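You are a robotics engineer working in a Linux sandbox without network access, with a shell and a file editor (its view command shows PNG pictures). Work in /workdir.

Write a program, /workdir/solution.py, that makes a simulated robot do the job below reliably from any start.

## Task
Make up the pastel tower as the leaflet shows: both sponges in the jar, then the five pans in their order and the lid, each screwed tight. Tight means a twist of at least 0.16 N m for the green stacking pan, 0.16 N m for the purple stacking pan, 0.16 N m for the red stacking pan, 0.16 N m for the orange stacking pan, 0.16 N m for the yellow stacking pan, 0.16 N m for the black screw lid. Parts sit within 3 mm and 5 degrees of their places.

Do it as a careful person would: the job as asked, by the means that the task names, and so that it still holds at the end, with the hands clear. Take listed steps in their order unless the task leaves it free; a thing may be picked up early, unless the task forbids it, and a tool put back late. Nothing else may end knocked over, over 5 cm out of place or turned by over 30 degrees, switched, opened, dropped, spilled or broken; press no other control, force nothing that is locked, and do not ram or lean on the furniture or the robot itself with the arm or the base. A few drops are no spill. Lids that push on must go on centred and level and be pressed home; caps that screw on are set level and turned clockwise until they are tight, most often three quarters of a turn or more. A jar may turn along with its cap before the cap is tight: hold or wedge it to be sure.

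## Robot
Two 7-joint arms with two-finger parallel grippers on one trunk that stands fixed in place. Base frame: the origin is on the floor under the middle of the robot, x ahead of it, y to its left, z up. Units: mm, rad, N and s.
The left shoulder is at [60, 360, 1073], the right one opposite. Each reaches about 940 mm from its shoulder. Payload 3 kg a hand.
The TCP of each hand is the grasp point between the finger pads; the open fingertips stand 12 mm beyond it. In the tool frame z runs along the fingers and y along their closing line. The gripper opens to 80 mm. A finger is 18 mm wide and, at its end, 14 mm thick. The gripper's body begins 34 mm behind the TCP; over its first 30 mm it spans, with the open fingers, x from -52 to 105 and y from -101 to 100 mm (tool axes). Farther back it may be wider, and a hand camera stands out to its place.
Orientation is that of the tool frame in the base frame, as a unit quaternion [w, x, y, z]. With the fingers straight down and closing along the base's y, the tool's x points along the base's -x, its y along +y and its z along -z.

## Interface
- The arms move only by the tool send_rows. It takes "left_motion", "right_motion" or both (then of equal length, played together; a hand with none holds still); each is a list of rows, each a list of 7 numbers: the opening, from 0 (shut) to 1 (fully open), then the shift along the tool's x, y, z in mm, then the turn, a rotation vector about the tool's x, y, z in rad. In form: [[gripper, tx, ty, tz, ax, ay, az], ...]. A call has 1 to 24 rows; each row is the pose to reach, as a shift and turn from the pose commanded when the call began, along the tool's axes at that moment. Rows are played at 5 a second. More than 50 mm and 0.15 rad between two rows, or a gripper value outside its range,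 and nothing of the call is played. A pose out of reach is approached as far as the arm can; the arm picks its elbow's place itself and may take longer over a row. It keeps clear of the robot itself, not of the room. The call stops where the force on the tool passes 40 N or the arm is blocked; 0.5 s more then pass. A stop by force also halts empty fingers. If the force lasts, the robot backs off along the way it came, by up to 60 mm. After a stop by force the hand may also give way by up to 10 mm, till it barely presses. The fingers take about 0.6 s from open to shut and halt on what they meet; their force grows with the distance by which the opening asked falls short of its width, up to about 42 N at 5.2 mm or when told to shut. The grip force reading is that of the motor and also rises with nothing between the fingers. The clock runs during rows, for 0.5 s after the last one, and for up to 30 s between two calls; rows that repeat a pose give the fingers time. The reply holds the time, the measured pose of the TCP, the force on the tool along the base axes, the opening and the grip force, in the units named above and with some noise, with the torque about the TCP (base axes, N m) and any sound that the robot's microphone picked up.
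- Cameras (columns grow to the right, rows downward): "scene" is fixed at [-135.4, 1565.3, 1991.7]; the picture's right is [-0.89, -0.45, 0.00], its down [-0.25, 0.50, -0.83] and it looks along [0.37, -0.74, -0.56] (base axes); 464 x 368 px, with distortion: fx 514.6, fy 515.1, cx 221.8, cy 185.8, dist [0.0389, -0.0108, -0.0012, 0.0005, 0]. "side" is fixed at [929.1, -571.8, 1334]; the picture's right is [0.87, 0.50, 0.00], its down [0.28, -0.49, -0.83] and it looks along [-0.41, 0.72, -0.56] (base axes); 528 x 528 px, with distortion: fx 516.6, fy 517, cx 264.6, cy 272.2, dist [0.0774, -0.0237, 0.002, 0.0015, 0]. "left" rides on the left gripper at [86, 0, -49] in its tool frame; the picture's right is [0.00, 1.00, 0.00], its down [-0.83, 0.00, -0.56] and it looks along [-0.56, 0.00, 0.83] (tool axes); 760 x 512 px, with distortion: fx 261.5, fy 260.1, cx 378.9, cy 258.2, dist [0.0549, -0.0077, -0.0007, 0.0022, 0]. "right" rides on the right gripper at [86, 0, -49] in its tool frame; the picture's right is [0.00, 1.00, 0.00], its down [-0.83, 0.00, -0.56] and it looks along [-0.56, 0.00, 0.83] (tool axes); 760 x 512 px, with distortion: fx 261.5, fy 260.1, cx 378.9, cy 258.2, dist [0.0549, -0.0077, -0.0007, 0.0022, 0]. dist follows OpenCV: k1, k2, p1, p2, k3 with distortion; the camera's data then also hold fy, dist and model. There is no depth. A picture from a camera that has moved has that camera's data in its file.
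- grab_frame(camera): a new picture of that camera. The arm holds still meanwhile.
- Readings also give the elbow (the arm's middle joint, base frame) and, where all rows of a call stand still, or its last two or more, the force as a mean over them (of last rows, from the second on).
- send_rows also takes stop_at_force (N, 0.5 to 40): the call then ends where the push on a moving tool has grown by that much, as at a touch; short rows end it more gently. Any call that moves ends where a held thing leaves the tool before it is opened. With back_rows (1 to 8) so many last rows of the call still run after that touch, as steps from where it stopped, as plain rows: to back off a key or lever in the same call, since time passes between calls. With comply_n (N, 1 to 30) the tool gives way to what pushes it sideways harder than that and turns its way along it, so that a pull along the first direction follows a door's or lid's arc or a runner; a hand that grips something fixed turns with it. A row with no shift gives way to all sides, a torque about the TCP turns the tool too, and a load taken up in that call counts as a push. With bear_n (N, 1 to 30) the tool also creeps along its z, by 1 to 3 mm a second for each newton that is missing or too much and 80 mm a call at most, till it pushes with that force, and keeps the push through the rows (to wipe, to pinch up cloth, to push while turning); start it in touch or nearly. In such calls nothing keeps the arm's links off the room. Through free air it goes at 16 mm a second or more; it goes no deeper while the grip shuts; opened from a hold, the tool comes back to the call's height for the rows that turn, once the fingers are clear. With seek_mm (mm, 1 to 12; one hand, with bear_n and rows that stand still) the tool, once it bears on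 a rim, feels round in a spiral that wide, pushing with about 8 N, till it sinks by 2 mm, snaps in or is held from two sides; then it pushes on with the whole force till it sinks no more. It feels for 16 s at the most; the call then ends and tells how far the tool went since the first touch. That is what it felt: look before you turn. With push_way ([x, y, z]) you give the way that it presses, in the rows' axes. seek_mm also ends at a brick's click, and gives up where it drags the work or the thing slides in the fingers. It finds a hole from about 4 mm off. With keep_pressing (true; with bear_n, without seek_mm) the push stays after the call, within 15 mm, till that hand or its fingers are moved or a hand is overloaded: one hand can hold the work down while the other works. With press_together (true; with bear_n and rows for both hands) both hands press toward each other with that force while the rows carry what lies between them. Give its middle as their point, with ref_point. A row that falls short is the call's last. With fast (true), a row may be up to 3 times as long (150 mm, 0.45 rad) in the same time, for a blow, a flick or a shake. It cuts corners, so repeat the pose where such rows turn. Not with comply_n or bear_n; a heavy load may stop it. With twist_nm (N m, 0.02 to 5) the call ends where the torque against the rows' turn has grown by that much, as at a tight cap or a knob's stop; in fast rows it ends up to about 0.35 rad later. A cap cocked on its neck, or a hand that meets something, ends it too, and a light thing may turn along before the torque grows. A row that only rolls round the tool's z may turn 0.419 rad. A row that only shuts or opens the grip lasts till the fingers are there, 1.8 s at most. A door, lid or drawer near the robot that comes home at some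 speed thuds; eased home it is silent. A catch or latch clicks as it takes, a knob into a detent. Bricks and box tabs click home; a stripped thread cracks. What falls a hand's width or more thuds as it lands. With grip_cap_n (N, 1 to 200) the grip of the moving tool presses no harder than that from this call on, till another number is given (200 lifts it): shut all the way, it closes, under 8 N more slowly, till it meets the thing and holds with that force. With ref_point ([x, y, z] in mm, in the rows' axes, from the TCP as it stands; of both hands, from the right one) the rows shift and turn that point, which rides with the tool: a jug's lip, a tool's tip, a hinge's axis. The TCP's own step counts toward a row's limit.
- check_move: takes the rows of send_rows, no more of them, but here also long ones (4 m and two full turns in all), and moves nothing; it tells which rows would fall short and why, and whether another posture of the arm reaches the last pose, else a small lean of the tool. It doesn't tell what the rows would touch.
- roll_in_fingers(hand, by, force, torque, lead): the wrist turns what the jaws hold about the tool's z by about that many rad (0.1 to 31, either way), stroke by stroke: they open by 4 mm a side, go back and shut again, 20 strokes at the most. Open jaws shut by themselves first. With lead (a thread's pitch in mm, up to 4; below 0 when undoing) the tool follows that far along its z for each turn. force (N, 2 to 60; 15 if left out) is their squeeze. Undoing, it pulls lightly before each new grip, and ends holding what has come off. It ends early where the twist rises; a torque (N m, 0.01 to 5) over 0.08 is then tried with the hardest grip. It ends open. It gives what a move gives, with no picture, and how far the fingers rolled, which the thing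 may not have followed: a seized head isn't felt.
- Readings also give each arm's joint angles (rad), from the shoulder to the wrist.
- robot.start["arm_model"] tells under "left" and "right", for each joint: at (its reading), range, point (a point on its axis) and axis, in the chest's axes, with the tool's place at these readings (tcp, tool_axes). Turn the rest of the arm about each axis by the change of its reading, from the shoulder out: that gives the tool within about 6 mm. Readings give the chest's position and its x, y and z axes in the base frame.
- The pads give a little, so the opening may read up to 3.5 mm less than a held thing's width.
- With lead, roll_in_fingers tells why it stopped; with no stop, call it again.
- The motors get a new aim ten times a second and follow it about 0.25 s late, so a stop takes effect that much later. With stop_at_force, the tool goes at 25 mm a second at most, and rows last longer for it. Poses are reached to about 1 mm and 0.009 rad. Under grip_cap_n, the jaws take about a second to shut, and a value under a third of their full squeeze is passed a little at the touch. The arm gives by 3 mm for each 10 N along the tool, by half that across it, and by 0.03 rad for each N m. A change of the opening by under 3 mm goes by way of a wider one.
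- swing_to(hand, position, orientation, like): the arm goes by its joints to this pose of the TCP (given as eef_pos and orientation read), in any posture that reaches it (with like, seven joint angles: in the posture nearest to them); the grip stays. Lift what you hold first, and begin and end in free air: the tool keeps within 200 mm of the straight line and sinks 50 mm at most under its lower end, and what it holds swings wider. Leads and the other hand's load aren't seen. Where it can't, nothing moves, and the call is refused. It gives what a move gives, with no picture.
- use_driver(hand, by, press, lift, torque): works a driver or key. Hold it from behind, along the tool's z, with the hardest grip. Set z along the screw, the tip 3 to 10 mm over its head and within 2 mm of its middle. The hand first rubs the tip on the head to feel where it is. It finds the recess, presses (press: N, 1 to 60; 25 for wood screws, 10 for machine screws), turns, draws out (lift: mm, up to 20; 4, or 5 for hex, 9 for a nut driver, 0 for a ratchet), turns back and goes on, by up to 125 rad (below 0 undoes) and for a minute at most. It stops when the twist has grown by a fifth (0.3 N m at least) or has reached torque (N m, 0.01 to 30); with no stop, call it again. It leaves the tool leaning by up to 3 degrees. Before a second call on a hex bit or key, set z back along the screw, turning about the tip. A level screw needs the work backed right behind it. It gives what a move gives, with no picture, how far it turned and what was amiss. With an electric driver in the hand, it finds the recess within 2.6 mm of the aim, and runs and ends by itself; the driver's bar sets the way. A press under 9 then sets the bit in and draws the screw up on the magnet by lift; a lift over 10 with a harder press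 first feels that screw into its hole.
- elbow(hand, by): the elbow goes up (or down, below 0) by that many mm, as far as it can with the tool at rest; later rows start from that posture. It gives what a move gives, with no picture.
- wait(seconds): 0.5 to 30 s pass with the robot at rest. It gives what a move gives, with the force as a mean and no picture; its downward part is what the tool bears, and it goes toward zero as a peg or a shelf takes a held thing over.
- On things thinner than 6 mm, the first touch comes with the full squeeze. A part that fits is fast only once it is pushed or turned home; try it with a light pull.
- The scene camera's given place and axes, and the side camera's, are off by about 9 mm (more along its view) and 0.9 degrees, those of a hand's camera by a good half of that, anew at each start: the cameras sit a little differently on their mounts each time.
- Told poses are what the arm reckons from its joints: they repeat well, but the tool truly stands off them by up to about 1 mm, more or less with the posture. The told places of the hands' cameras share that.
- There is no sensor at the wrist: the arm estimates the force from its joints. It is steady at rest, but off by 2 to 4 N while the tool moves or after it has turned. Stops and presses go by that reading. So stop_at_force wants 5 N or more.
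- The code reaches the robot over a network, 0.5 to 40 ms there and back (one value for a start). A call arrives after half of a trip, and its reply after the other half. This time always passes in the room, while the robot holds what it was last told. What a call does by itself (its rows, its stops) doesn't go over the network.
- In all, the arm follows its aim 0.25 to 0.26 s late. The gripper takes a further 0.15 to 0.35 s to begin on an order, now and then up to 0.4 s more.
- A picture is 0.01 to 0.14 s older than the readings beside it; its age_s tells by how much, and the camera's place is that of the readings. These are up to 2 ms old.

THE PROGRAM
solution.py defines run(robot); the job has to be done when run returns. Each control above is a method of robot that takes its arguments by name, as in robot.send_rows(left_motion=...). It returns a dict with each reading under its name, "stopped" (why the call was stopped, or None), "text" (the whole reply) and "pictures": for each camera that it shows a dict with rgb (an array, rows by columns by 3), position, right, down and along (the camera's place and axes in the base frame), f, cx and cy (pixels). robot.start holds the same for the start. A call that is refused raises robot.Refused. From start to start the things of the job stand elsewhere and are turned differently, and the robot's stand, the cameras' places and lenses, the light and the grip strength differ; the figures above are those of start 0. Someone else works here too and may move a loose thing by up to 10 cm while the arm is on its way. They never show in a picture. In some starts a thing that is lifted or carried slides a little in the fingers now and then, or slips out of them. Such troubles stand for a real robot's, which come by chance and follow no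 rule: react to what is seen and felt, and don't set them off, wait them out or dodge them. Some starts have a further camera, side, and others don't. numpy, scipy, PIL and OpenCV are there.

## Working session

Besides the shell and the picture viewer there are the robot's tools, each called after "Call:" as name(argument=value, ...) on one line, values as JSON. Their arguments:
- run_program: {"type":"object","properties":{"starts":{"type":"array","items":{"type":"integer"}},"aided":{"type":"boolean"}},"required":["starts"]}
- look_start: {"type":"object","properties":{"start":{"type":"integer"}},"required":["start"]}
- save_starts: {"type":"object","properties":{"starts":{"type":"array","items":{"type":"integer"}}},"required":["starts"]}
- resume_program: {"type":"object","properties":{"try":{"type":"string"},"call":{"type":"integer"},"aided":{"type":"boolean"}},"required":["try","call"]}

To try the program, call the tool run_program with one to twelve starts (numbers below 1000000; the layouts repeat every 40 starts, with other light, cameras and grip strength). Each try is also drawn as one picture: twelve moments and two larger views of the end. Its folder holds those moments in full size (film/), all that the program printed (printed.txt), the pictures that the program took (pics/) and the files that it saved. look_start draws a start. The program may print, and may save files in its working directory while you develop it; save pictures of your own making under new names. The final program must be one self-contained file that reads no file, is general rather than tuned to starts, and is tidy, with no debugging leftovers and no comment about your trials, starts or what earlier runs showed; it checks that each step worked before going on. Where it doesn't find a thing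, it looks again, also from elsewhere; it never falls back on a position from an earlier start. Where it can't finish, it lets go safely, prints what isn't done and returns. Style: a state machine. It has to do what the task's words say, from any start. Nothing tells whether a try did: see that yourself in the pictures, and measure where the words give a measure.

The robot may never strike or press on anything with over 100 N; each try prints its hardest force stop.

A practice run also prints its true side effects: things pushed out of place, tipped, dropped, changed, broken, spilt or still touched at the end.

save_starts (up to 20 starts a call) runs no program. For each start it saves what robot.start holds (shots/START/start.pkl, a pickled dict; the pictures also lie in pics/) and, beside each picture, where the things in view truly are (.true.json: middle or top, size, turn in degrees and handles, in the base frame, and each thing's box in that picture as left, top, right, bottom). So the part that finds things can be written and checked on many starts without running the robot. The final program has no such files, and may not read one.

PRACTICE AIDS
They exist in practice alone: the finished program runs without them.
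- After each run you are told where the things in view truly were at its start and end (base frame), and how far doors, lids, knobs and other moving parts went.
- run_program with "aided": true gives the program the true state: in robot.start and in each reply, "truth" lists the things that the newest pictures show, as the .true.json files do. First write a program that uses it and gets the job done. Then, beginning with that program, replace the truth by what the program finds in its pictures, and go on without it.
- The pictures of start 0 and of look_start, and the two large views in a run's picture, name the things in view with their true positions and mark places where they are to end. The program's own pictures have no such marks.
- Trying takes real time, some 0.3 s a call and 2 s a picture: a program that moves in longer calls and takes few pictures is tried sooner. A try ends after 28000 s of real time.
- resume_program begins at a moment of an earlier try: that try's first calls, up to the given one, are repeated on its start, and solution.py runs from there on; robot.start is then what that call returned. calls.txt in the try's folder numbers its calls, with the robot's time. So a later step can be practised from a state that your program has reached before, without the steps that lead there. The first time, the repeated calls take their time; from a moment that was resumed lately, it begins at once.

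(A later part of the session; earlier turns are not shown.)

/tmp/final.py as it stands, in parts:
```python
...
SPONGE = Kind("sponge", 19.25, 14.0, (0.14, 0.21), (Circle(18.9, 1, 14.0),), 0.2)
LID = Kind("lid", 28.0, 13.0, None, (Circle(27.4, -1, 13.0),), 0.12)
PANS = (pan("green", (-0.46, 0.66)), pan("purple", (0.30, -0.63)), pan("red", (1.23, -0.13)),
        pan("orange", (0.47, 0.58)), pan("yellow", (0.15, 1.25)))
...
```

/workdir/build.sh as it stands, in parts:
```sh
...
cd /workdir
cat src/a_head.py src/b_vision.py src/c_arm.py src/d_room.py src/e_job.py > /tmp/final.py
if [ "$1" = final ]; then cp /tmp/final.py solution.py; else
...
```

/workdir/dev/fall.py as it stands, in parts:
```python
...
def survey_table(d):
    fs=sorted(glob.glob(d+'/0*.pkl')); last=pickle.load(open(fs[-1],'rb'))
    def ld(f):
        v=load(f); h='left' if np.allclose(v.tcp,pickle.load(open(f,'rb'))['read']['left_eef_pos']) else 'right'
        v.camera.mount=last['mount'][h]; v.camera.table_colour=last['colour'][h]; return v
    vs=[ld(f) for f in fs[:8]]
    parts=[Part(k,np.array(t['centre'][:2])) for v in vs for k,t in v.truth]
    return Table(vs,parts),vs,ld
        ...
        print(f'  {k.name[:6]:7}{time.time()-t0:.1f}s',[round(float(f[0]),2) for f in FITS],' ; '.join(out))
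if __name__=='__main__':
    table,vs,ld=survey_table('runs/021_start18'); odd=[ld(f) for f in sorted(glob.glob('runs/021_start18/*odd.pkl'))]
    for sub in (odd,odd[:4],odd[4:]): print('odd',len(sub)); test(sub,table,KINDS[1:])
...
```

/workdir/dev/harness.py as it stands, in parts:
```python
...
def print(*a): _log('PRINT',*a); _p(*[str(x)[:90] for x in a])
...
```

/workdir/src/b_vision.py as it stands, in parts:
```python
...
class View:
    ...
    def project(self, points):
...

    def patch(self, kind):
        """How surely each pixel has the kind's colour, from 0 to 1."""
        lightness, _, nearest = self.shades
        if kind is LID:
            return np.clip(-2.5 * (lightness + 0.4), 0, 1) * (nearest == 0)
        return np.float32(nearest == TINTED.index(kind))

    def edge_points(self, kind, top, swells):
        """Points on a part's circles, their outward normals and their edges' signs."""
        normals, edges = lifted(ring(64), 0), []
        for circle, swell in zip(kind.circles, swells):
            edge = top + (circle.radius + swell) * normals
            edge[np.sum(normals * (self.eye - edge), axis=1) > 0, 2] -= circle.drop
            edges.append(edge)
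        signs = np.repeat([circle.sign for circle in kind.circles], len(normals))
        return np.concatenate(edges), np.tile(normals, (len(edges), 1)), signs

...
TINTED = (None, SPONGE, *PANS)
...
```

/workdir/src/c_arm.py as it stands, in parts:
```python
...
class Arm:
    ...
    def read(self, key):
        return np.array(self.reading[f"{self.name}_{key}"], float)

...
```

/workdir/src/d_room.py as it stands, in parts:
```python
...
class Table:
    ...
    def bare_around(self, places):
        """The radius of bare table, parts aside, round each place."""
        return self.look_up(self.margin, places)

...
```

```bash
cd /workdir; n=$(grep -n "== tighten" runs/020_start13/log.txt | sed -n 3p | cut -d: -f1); sed -n "$((n-16)),$((n+36))p" runs/020_start13/log.txt | cut -c1-170
```

```text
     fit red pan 641.71 -88.47 759.7 swell -0.04 sup 0.98
== bring done=4 rt=490 
  217 r t374.3 n15 [499.1 -64.  870.1] y112 F[-0.1  1.1 -1. ] Tz0.09 w53.6 g44.5 q[ 0.5  0.3  0.1 -1.3]  
  218 look jar [498.0, -63.0, 757.0] y130 t0 | spo [498.0, -65.0, 765.0] y-157 t0 | spo [498.0, -65.0, 751.0] y122 t0 | gre [498.0, -63.0, 778.0] y22 t0 | pur [498.0, -63
     fit purple pan 498.52 -63.80 802.0 swell 0.08 sup 1.00
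     fit red pan 498.41 -63.30 874.7 swell -0.09 sup 0.98
  219 r t376.0 n5 [498.6 -63.8 820.3] y112 F[ 0.7  1.1 -0.3] Tz0.13 w53.6 g43.5 q[ 0.5  0.4  0.1 -1.3]  
== seat done=4 rt=497 
  220 r t377.9 n10 [498.3 -64.  814. ] y112 F[0.4 0.7 0.9] Tz-0.01 w53.6 g43.7 q[ 0.5  0.4  0.1 -1.3] stopped in row 7 (right hand): touch 
  221 r t379.8 n7 [498.6 -63.7 813.9] y112 F[-1.4 -0.6  7.7] Tz0.0 w53.6 g44.4 q[ 0.5  0.4  0.1 -1.3]  
  222 r t381.7 n7 [498.6 -63.7 813.8] y112 F[-0.7 -0.3  9.1] Tz-0.01 w53.6 g43.7 q[ 0.5  0.4  0.1 -1.3]  
  223 r t384.7 n12 [498.8 -64.  813. ] y20 F[0.9 0.7 8.8] Tz0.31 w53.6 g43.8 q[ 0.8  0.4 -0.2  0.1]  
  224 r t387.6 n12 [499.3 -63.9 812.4] y-72 F[3.8 1.1 9.4] Tz0.89 w53.6 g43.4 q[ 1.2  0.5 -0.5  1.5]  
  225 r t388.6 n2 [498.8 -63.6 812.5] y-72 F[3.4 1.9 4. ] Tz0.88 w53.6 g43.4 q[ 1.2  0.5 -0.5  1.5]  
  226 r t389.7 n2 [498.2 -63.9 811.5] y-72 F[2.6 1.9 2.2] Tz0.93 w65.6 g0.1 q[ 1.2  0.5 -0.5  1.5]  
  227 r t390.6 n2 [498.2 -64.  855.8] y-72 F[2.  2.  1.2] Tz0.94 w65.6 g0.1 q[ 1.3  0.4 -0.6  1.6]  
== tighten done=4 rt=515 
  228 r t391.7 n2 [498.4 -64.1 931.1] y-72 F[3.  2.  1.7] Tz0.94 w65.6 g0.0 q[ 1.3  0.2 -0.8  1.7]  
  229 r t399.2 n0 [498.7 -63.7 929.8] y-134 F[-0.5 -0.1 -0.2] Tz-0.2 w65.6 g0.1 q[ 0.2  0.2  0.4 -3.3]  
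  230 r t400.5 n4 [498.  -63.7 872.2] y-134 F[-0.3  0.2 -0.7] Tz-0.08 w39.6 g0.1 q[ 0.3  0.3  0.3 -3.2]  
  231 look jar [498.0, -65.0, 757.0] y123 t0 | spo [498.0, -67.0, 765.0] y-164 t0 | spo [498.0, -66.0, 751.0] y116 t0 | gre [498.0, -65.0, 778.0] y15 t0 | pur [498.0, -65
     fit red pan 497.81 -65.62 816.0 swell 0.35 sup 1.00
  232 r t402.0 n4 [497.6 -66.9 837.4] y-134 F[-1.1  0.2 -0.5] Tz-0.02 w39.6 g0.1 q[ 0.3  0.4  0.3 -3.2]  
  233 r t403.1 n3 [497.9 -65.1 836.4] y-134 F[-0.7 -0.2 -0.8] Tz-0.07 w39.6 g0.1 q[ 0.3  0.4  0.3 -3.2]  
  234 r t404.3 n3 [498.1 -65.6 837.4] y-134 F[-0.7 -0.4 -1.5] Tz-0.07 w39.6 g0.0 q[ 0.3  0.4  0.3 -3.2]  
  235 r t406.2 n10 [498.3 -65.8 830. ] y-134 F[0.7 0.  2.1] Tz0.03 w39.6 g0.1 q[ 0.3  0.4  0.3 -3.2] stopped in row 7 (right hand): touch 
  236 r t408.1 n7 [498.4 -65.4 829.6] y-134 F[-1.3 -1.4 21. ] Tz0.02 w39.6 g0.3 q[ 0.3  0.4  0.3 -3.2]  
  237 r t410.1 n7 [498.5 -65.2 829.5] y-134 F[-1.4 -1.6 27. ] Tz0.02 w39.6 g0.1 q[ 0.3  0.4  0.3 -3.2]  
  238 r t412.0 n7 [498.6 -65.  829.4] y-134 F[-1.1 -1.6 31.6] Tz0.02 w39.6 g0.2 q[ 0.3  0.4  0.3 -3.2]  
  239 r t414.6 n10 [498.6 -63.7 829. ] y153 F[-1.1 -0.2 27.3] Tz0.0 w39.6 g0.4 q[ 0.5  0.4  0.  -2.1]  
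  240 r t416.5 n7 [498.9 -63.7 828.9] y152 F[-1.8 -0.3 29.6] Tz0.04 w39.6 g0.1 q[ 0.5  0.4  0.  -2. ]  
  241 r t419.1 n10 [499.5 -63.6 828.4] y79 F[ 4.   4.1 29. ] Tz0.15 w39.8 g0.3 q[ 0.8  0.4 -0.2 -0.9]  
  242 r t421.0 n7 [499.3 -63.8 828.3] y79 F[ 2.8  3.4 30.1] Tz0.16 w39.8 g0.1 q[ 0.8  0.4 -0.2 -0.9]  
  243 r t423.6 n10 [499.3 -65.2 828.1] y5 F[ 1.6  0.2 34.2] Tz0.68 w39.8 g0.9 q[ 1.1  0.4 -0.5  0.2]  
  244 r t425.6 n7 [499.2 -64.9 828.1] y5 F[ 2.5 -0.6 31.9] Tz0.52 w39.8 g0.3 q[ 1.1  0.4 -0.5  0.2]  
  245 r t428.1 n10 [498.5 -65.1 828. ] y-69 F[ 2.3  0.7 33.8] Tz1.31 w39.8 g1.0 q[ 1.3  0.5 -0.7  1.4]  
  246 r t429.6 n5 [497.8 -65.4 830.8] y-69 F[2.6 2.3 3. ] Tz1.03 w39.6 g0.0 q[ 1.3  0.5 -0.7  1.4]  
  247 r t430.4 n1 [498.3 -65.  856. ] y-69 F[2.8 1.9 2.4] Tz1.01 w39.6 g0.0 q[ 1.4  0.4 -0.8  1.4]  
     heights [1.4, 0.9, 0.3, 0.1, 0.0]
  248 r t431.5 n3 [498.2 -65.6 871.8] y-69 F[3.5 1.6 3.2] Tz1.02 w39.6 g0.1 q[ 1.4  0.4 -0.8  1.5]  
  249 look jar [497.0, -64.0, 757.0] y3 t0 | spo [496.0, -63.0, 765.0] y76 t0 | spo [496.0, -63.0, 751.0] y-4 t0 | gre [497.0, -64.0, 778.0] y-105 t0 | pur [497.0, -64.0,
     fit red pan 497.12 -63.97 816.0 swell 0.04 sup 1.00
== choose done=5 rt=564 
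== pick done=5 rt=564 left orange pan [723.1 247. ] yaw2 tilt0.0 room29.5
  250 r t432.8 n2 [497.9 -65.4 930.4] y-69 F[3.  3.5 3.7] Tz1.1 w39.6 g0.0 q[ 1.5  0.2 -0.9  1.6]  
  251 r t436.4 n0 [ 399.9 -449.9 1029.7] y0 F[1.9 2.5 1.8] Tz0.52 w39.6 g0.0 q[-0.2 -0.6 -0.  -0.3]  
  252 l t439.6 n0 [722.9 247.5 930.8] y2 F[0.  1.2 0.3] Tz-0.08 w39.8 g0.2 q[0.2 0.5 0.  0.2]  
  253 l t441.1 n5 [723.8 247.2 802.1] y2 F[-0.2  0.6  0.3] Tz-0.13 w79.8 g0.0 q[0.2 0.7 0.  0.2]  
  254 look ora [723.0, 248.0, 750.0] y127 t0
     fit orange pan 722.56 247.25 759.7 swell -0.08 sup 1.00
  255 l t442.7 n4 [721.9 247.3 780.1] y2 F[-0.3  0.3  0.5] Tz0.0 w69.8 g0.0 q[0.2 0.8 0.  0.2]  
  256 l t443.8 n3 [723.3 247.1 780. ] y2 F[-1.8  0.9  0.8] Tz-0.05 w69.8 g0.0 q[0.2 0.8 0.  0.2]  
  257 l t444.9 n3 [722.2 247.2 778.7] y2 F[0.4 0.8 1. ] Tz-0.13 w69.8 g0.1 q[0.2 0.8 0.  0.2]  
```

```bash
cd /workdir; cat > dev/strokes.py <<'E'
import sys,re,glob,numpy as np
np.set_printoptions(precision=0,suppress=True,linewidth=200)
rows=[]
for d in sys.argv[1:]:
    L=open(d+'/log.txt').read().split('\n'); st=''; seq=[]
    for l in L:
        if l.startswith('=='): st=l.split()[1]; seq=[]
        m=re.match(r'\s+\d+ ([lr]) t\S+ n(\d+) \[(.*?)\] y(\S+) F\[(.*?)\]',l)
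        if m and st=='tighten': seq.append((m[1],int(m[2]),np.array(m[3].split(),float),float(m[4]),np.array(m[5].split(),float),'touch' in l))
        if 'heights' in l:
            i=max(k for k,s in enumerate(seq) if s[5]); un=seq[i-1][4][2]; ch=[]; first=None
            for a,b in zip(seq[i:],seq[i+1:]):
                if abs((b[3]-a[3]+180)%360-180)>30:
                    if first is None: first=a[4][2]
                    ch.append(b[4][2]-a[4][2])
            c=np.cumsum(ch); rows.append([un,first,*c,seq[-1][4][2]])
            if len(sys.argv)<4 or c.max()>6 or c.min()<-9: print(d[-8:],seq[0][0],seq[-1][2][:2],np.array(rows[-1]),l.strip()[8:])
            seq=[]
r=np.array(rows); print(len(r)); print('mean',r.mean(0)); print('min',r.min(0)); print('max',r.max(0))
E
python dev/strokes.py runs/020_start*
```

```text
_start14 r [ 670. -104.] [-1. 30. -1.  3.  6.  7.  3.] [-1.1, -1.1, -0.9, -0.8, -0.7]
_start16 r [519.  97.] [ 0. 31.  0.  3.  6.  7.  6.] [0.5, -0.1, -0.7, -1.1, -0.8]
0_start7 r [620. -40.] [-1. 31.  1.  0.  4.  7.  4.] [0.5, -0.1, -0.5, -0.5, -0.5]
67
mean [-0. 31. -2. -2.  0.  1.  1.]
min [-3. 28. -6. -7. -7. -6. -9.]
max [ 3. 35.  2.  3.  6.  7.  8.]
```

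```bash
cd /workdir; cat > dev/fallpic.py <<'E'
exec(open('dev/fall.py').read().split("if __name__")[0])
table,vs,ld=survey_table('runs/021_start18'); odd=[ld(f) for f in sorted(glob.glob('runs/021_start18/*odd.pkl'))]
rows=[]
for k in (PANS[2],PANS[3],PANS[0],PANS[4]):
    t=[t for v in odd for kk,t in v.truth if kk is k][0]; print(k.name,t['centre'],t['tilt'])
    a=[];b=[]
    for v in odd:
        c=np.clip(v.project(np.array(t['centre'],float)),28,[760-28,512-28]).astype(int); sl=np.s_[c[1]-28:c[1]+28,c[0]-28:c[0]+28]
        a.append(v.picture['rgb'][sl]); b.append(np.dstack([np.uint8(v.patch(k)[sl]*255)]*3))
    rows+=[np.hstack(a),np.hstack(b)]
cv2.imwrite('v/fallpic.png',cv2.resize(np.vstack(rows),None,fx=2.5,fy=2.5,interpolation=cv2.INTER_NEAREST)[...,::-1])
E
python dev/fallpic.py; python dev/fall.py
```

```text
red pan [479.0, -74.0, 750.0] 180
orange pan [678.0, -10.0, 750.0] 180
green pan [675.0, -253.0, 750.0] 0
yellow pan [643.0, -127.0, 767.0] 50
odd 8
  sponge 1.7s [0.93, 0.94, 0.48, 0.45] UPRIGHT ov0.94 err[ 0.6 -0.3  1. ] tilt4/0 ; UPRIGHT ov0.93 err[0.  0.6 0.5] tilt5/0
  green  0.9s [0.77, 0.73] FLAT ov0.77 err[ 1.4 -1.4  0.8] tilt179/0 ; ASKEW ov0.73 err[-52.8 567.7  31.6] tilt166/0
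  purple 0.6s [0.81] FLAT ov0.81 err[0.5 0.1 0.5] tilt179/180
  red pa 0.5s [0.44] 
  orange 0.5s [0.77] FLAT ov0.77 err[ 0.5 -0.3  0.2] tilt177/180
  yellow 1.0s [0.68, 0.69] ASKEW ov0.69 err[-2.6 -2.1 -2.7] tilt132/50
  lid    1.5s [0.87, 0.87, 0.16, 0.16] FLAT ov0.87 err[ 1.   0.3 -1.1] tilt178/180
odd 4
  sponge 0.6s [0.95, 0.96, 0.57, 0.57] UPRIGHT ov0.96 err[ 0.4 -0.2  0.8] tilt170/0 ; UPRIGHT ov0.95 err[-0.3  1.   1.3] tilt177/0 ; ASKEW ov0.57 err[ -85.5 -101.5   24.3] tilt157/0
  green  0.7s [0.81, 0.76, 0.8] FLAT ov0.81 err[-0.9 -1.4  1.6] tilt178/0 ; ASKEW ov0.76 err[-50.2 568.8  26.1] tilt156/0
  purple 0.2s [0.83] FLAT ov0.83 err[ 1.4 -2.3 -3.2] tilt177/180
  red pa 0.2s [0.55] FLAT ov0.55 err[ 0.1 -1.5 -1.2] tilt176/180
  orange 0.4s [0.77, 0.24] FLAT ov0.77 err[ 2.4 -2.6 -2.6] tilt175/180
  yellow 0.4s [0.65, 0.68] ASKEW ov0.68 err[-2.5 -1.7 -1.3] tilt131/50
  lid    0.7s [0.83, 0.31, 0.83, 0.19] FLAT ov0.83 err[ 1.3 -0.  -3.3] tilt172/180
odd 4
  sponge 0.5s [0.95, 0.94, 0.43, 0.44] UPRIGHT ov0.95 err[ 0.6 -0.1  0.7] tilt6/0 ; UPRIGHT ov0.94 err[0.5 0.5 0.2] tilt22/0
  green  0.2s [0.77] FLAT ov0.77 err[ 1.3 -0.3  0.1] tilt173/0
  purple 0.2s [0.82] FLAT ov0.82 err[ 0.5  0.9 -0.1] tilt179/180
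  red pa 0.2s [0.39] 
  orange 0.2s [0.75] FLAT ov0.75 err[ 0.2 -0.9  0.9] tilt178/180
  yellow 0.4s [0.73, 0.74] ASKEW ov0.74 err[-12.8  -6.4   7.9] tilt165/50
  lid    0.7s [0.91, 0.93, 0.39, 0.36] FLAT ov0.93 err[ 0.3 -2.   1.3] tilt174/180
perched
  orange 0.8s [0.84, 0.24, 0.48, 0.04] ASKEW ov0.84 err[1.7 1.  0.4] tilt171/10
  yellow 0.2s [0.74] FLAT ov0.74 err[ 2.1  1.4 -1.1] tilt175/0
  lid    0.3s [0.73, 0.66] FLAT ov0.73 err[-0.5 -0.8 -1.5] tilt3/0
```

View /workdir/v/fallpic.png

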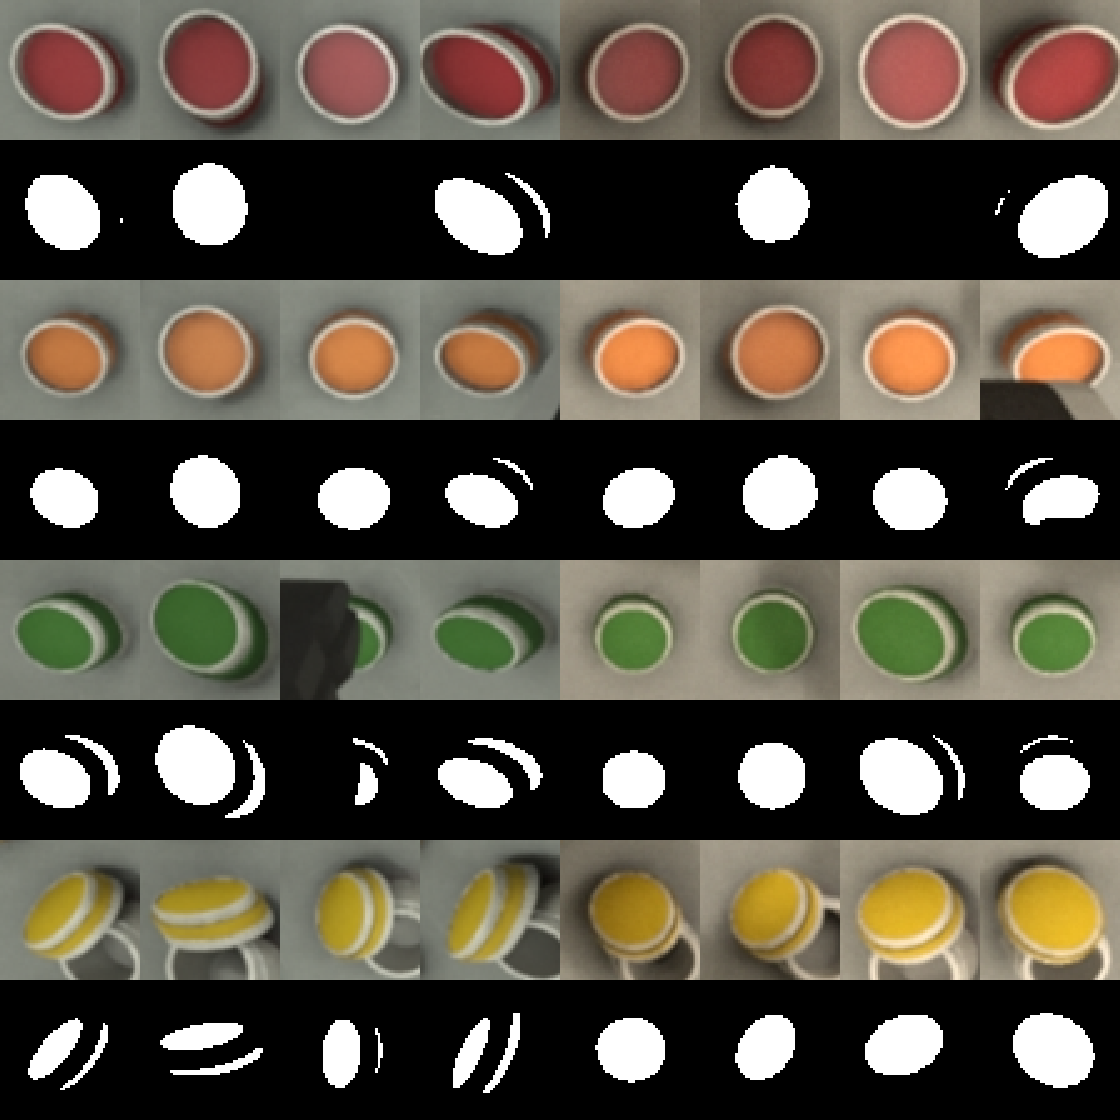

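```bash
cd /workdir; python - <<'E'
import re
p='src/b_vision.py'; s=open(p).read()
old=s[s.index('    def patch(self, kind):'):s.index('    def edge_points')]
new='''    def patch(self, kind):
        """How surely each pixel has the kind's colour, from 0 to 1, also where a gloss makes it pale."""
        lightness, tint, nearest = self.shades
        if kind is LID:
            return np.clip(-2.5 * (lightness + 0.4), 0, 1) * (nearest == 0)
        if kind is SPONGE:
            return np.float32(nearest == TINTED.index(kind))
        strength = tint @ kind.tint / np.linalg.norm(kind.tint)
        return np.float32(strength > np.maximum(0.96 * np.linalg.norm(tint, axis=-1), 0.45))

'''
open(p,'w').write(s.replace(old,new))
E
python dev/fallpic.py; python dev/fall.py
```

```text
red pan [479.0, -74.0, 750.0] 180
orange pan [678.0, -10.0, 750.0] 180
green pan [675.0, -253.0, 750.0] 0
yellow pan [643.0, -127.0, 767.0] 50
odd 8
  sponge 1.5s [0.93, 0.94, 0.48, 0.45] UPRIGHT ov0.94 err[ 0.6 -0.3  1. ] tilt4/0 ; UPRIGHT ov0.93 err[0.  0.6 0.5] tilt5/0
  green  0.8s [0.75, 0.73] FLAT ov0.75 err[ 1.3 -1.4 -0. ] tilt177/0 ; ASKEW ov0.73 err[-52.9 567.5  34. ] tilt163/0
  purple 0.5s [0.62] FLAT ov0.62 err[-0.   0.6 -0.6] tilt175/180
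  red pa 0.5s [0.83] FLAT ov0.83 err[0.1 0.6 0.7] tilt180/180
  orange 0.4s [0.8] FLAT ov0.80 err[ 0.2 -0.5  0.6] tilt178/180
  yellow 0.9s [0.85, 0.87] ASKEW ov0.87 err[-0.8 -2.5 -0.1] tilt130/50
  lid    1.3s [0.87, 0.87, 0.16, 0.16] FLAT ov0.87 err[ 1.   0.3 -1.1] tilt178/180
odd 4
  sponge 0.5s [0.95, 0.96, 0.57, 0.57] UPRIGHT ov0.96 err[ 0.4 -0.2  0.8] tilt170/0 ; UPRIGHT ov0.95 err[-0.3  1.   1.3] tilt177/0 ; ASKEW ov0.57 err[ -85.5 -101.5   24.3] tilt157/0
  green  0.7s [0.76, 0.77, 0.76] ASKEW ov0.77 err[-52.5 567.7  30.2] tilt160/0 ; ASKEW ov0.76 err[-2.5  4.1  5.8] tilt178/0
  purple 0.3s [0.57] FLAT ov0.57 err[ 1.5 -2.5 -3.4] tilt174/180
  red pa 0.3s [0.84] FLAT ov0.84 err[0.4 0.2 0.8] tilt178/180
  orange 0.2s [0.79] FLAT ov0.79 err[ 1.1 -1.4  0.5] tilt177/180
  yellow 0.7s [0.86, 0.87, 0.87] ASKEW ov0.87 err[-1.6 -1.5  1.1] tilt132/50
  lid    0.7s [0.83, 0.31, 0.83, 0.19] FLAT ov0.83 err[ 1.3 -0.  -3.3] tilt172/180
odd 4
  sponge 0.5s [0.95, 0.94, 0.43, 0.44] UPRIGHT ov0.95 err[ 0.6 -0.1  0.7] tilt6/0 ; UPRIGHT ov0.94 err[0.5 0.5 0.2] tilt22/0
  green  0.3s [0.75] FLAT ov0.75 err[ 1.2 -0.3 -0.3] tilt175/0
  purple 0.3s [0.72] FLAT ov0.72 err[ 0.3  2.  -1.3] tilt177/180
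  red pa 0.3s [0.84] FLAT ov0.84 err[-0.6  1.8 -2.5] tilt177/180
  orange 0.4s [0.79, 0.62] FLAT ov0.79 err[1.7 0.3 0.4] tilt179/180 ; ASKEW ov0.62 err[-90.2 298.9   5.5] tilt118/180
  yellow 0.5s [0.88, 0.88] ASKEW ov0.88 err[-0.8 -1.9  0.6] tilt128/50
  lid    0.7s [0.91, 0.93, 0.39, 0.36] FLAT ov0.93 err[ 0.3 -2.   1.3] tilt174/180
perched
  orange 0.9s [0.85, 0.26, 0.37, 0.04] ASKEW ov0.85 err[1.6 1.6 0.3] tilt171/10
  yellow 0.4s [0.89, 0.86] FLAT ov0.89 err[ 0.1 -1.   2.8] tilt178/0
  lid    0.4s [0.73, 0.66] FLAT ov0.73 err[-0.5 -0.8 -1.5] tilt3/0
```

View /workdir/v/fallpic.png

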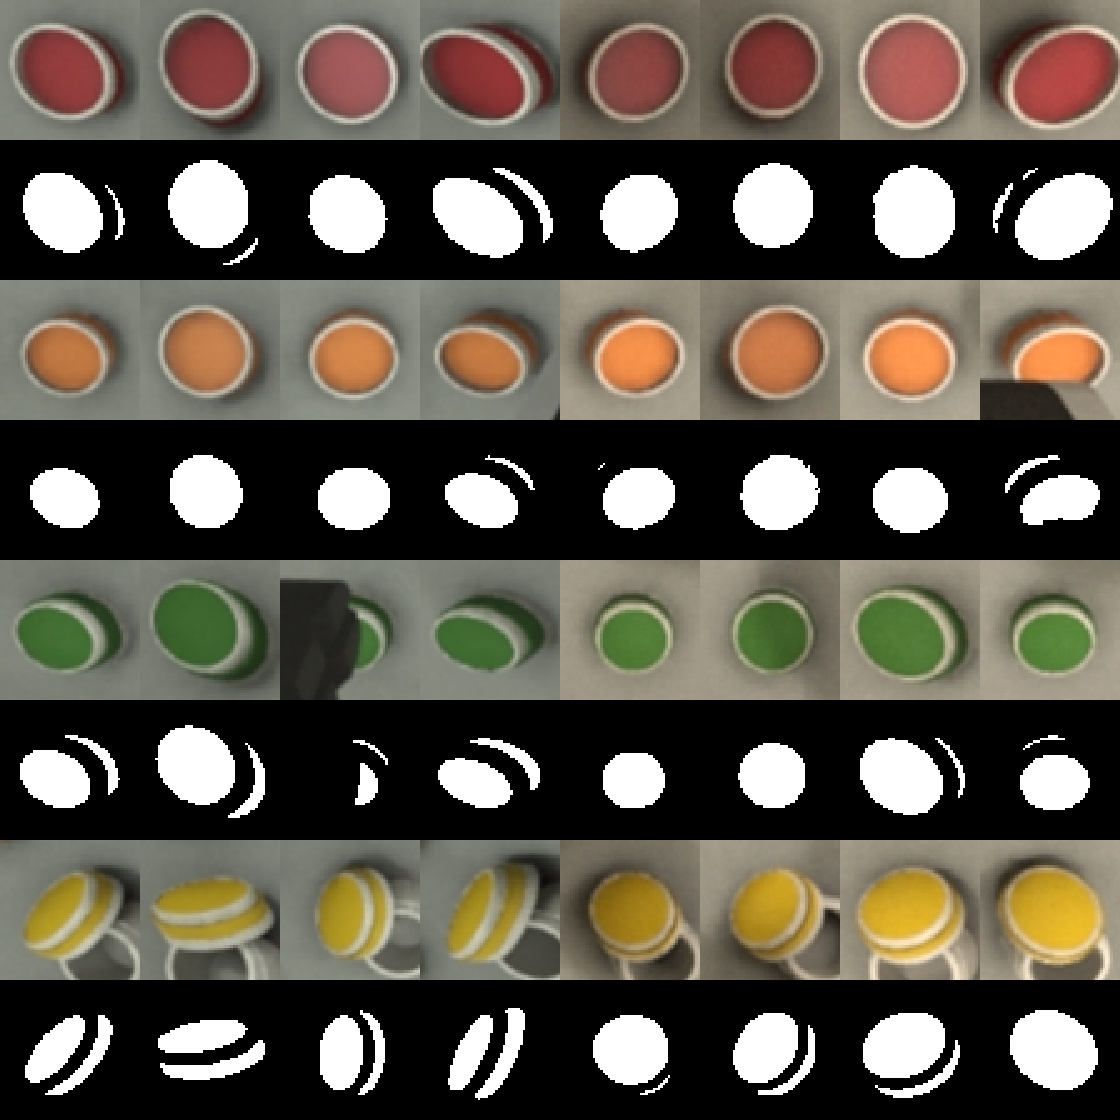

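```bash
cd /workdir; python - <<'E'
p='src/b_vision.py'; s=open(p).read()
s=s.replace('''        strength = tint @ kind.tint / np.linalg.norm(kind.tint)
        return np.float32(strength > np.maximum(0.96 * np.linalg.norm(tint, axis=-1), 0.45))
''','''        hue = kind.tint / np.linalg.norm(kind.tint)
        least = 0.22 + max(hue @ SPONGE.tint, 0.05)
        return np.float32(tint @ hue > np.maximum(0.96 * np.linalg.norm(tint, axis=-1), least))
''')
open(p,'w').write(s)
E
cat > dev/fallpic2.py <<'E'
exec(open('dev/fall.py').read().split("if __name__")[0])
table,vs,ld=survey_table('runs/021_start18'); odd=[ld(f) for f in sorted(glob.glob('runs/021_start18/*odd.pkl'))]
print(table.bare_around(np.array([[622,314.],[588,289]])))
ims=[]
for v in (odd[0],odd[3]):
    im=v.picture['rgb'].copy()
    for p in ([622,314,784],[588,289,755]): cv2.circle(im,tuple(v.project(np.array(p,float)).astype(int)),4,(255,0,255),1)
    ims.append(im)
cv2.imwrite('v/fallpic.png',np.hstack(ims)[...,::-1])
E
python dev/fallpic2.py;  python dev/fall.py | head -8
```

```text
[0. 0.]
odd 8
  sponge 1.6s [0.93, 0.94, 0.48, 0.45] UPRIGHT ov0.94 err[ 0.6 -0.3  1. ] tilt4/0 ; UPRIGHT ov0.93 err[0.  0.6 0.5] tilt5/0
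  green  1.5s [0.83, 0.75, 0.7, 0.86] FLAT ov0.86 err[ 1.  -2.6  0.3] tilt178/0 ; ASKEW ov0.75 err[-52.  567.9  32.3] tilt164/0 ; ASKEW ov0.70 err[-49.  648.2  16.9] tilt138/0
  purple 0.5s [0.86] FLAT ov0.86 err[0.2 0.  1.1] tilt178/180
  red pa 0.6s [0.88] FLAT ov0.88 err[-0.   0.5  0.6] tilt178/180
  orange 0.5s [0.78] FLAT ov0.78 err[ 0.4 -0.4  0.6] tilt178/180
  yellow 1.0s [0.86, 0.87] ASKEW ov0.87 err[-1.4 -2.4  0.4] tilt132/50
  lid    1.4s [0.87, 0.87, 0.16, 0.16] FLAT ov0.87 err[ 1.   0.3 -1.1] tilt178/180
```

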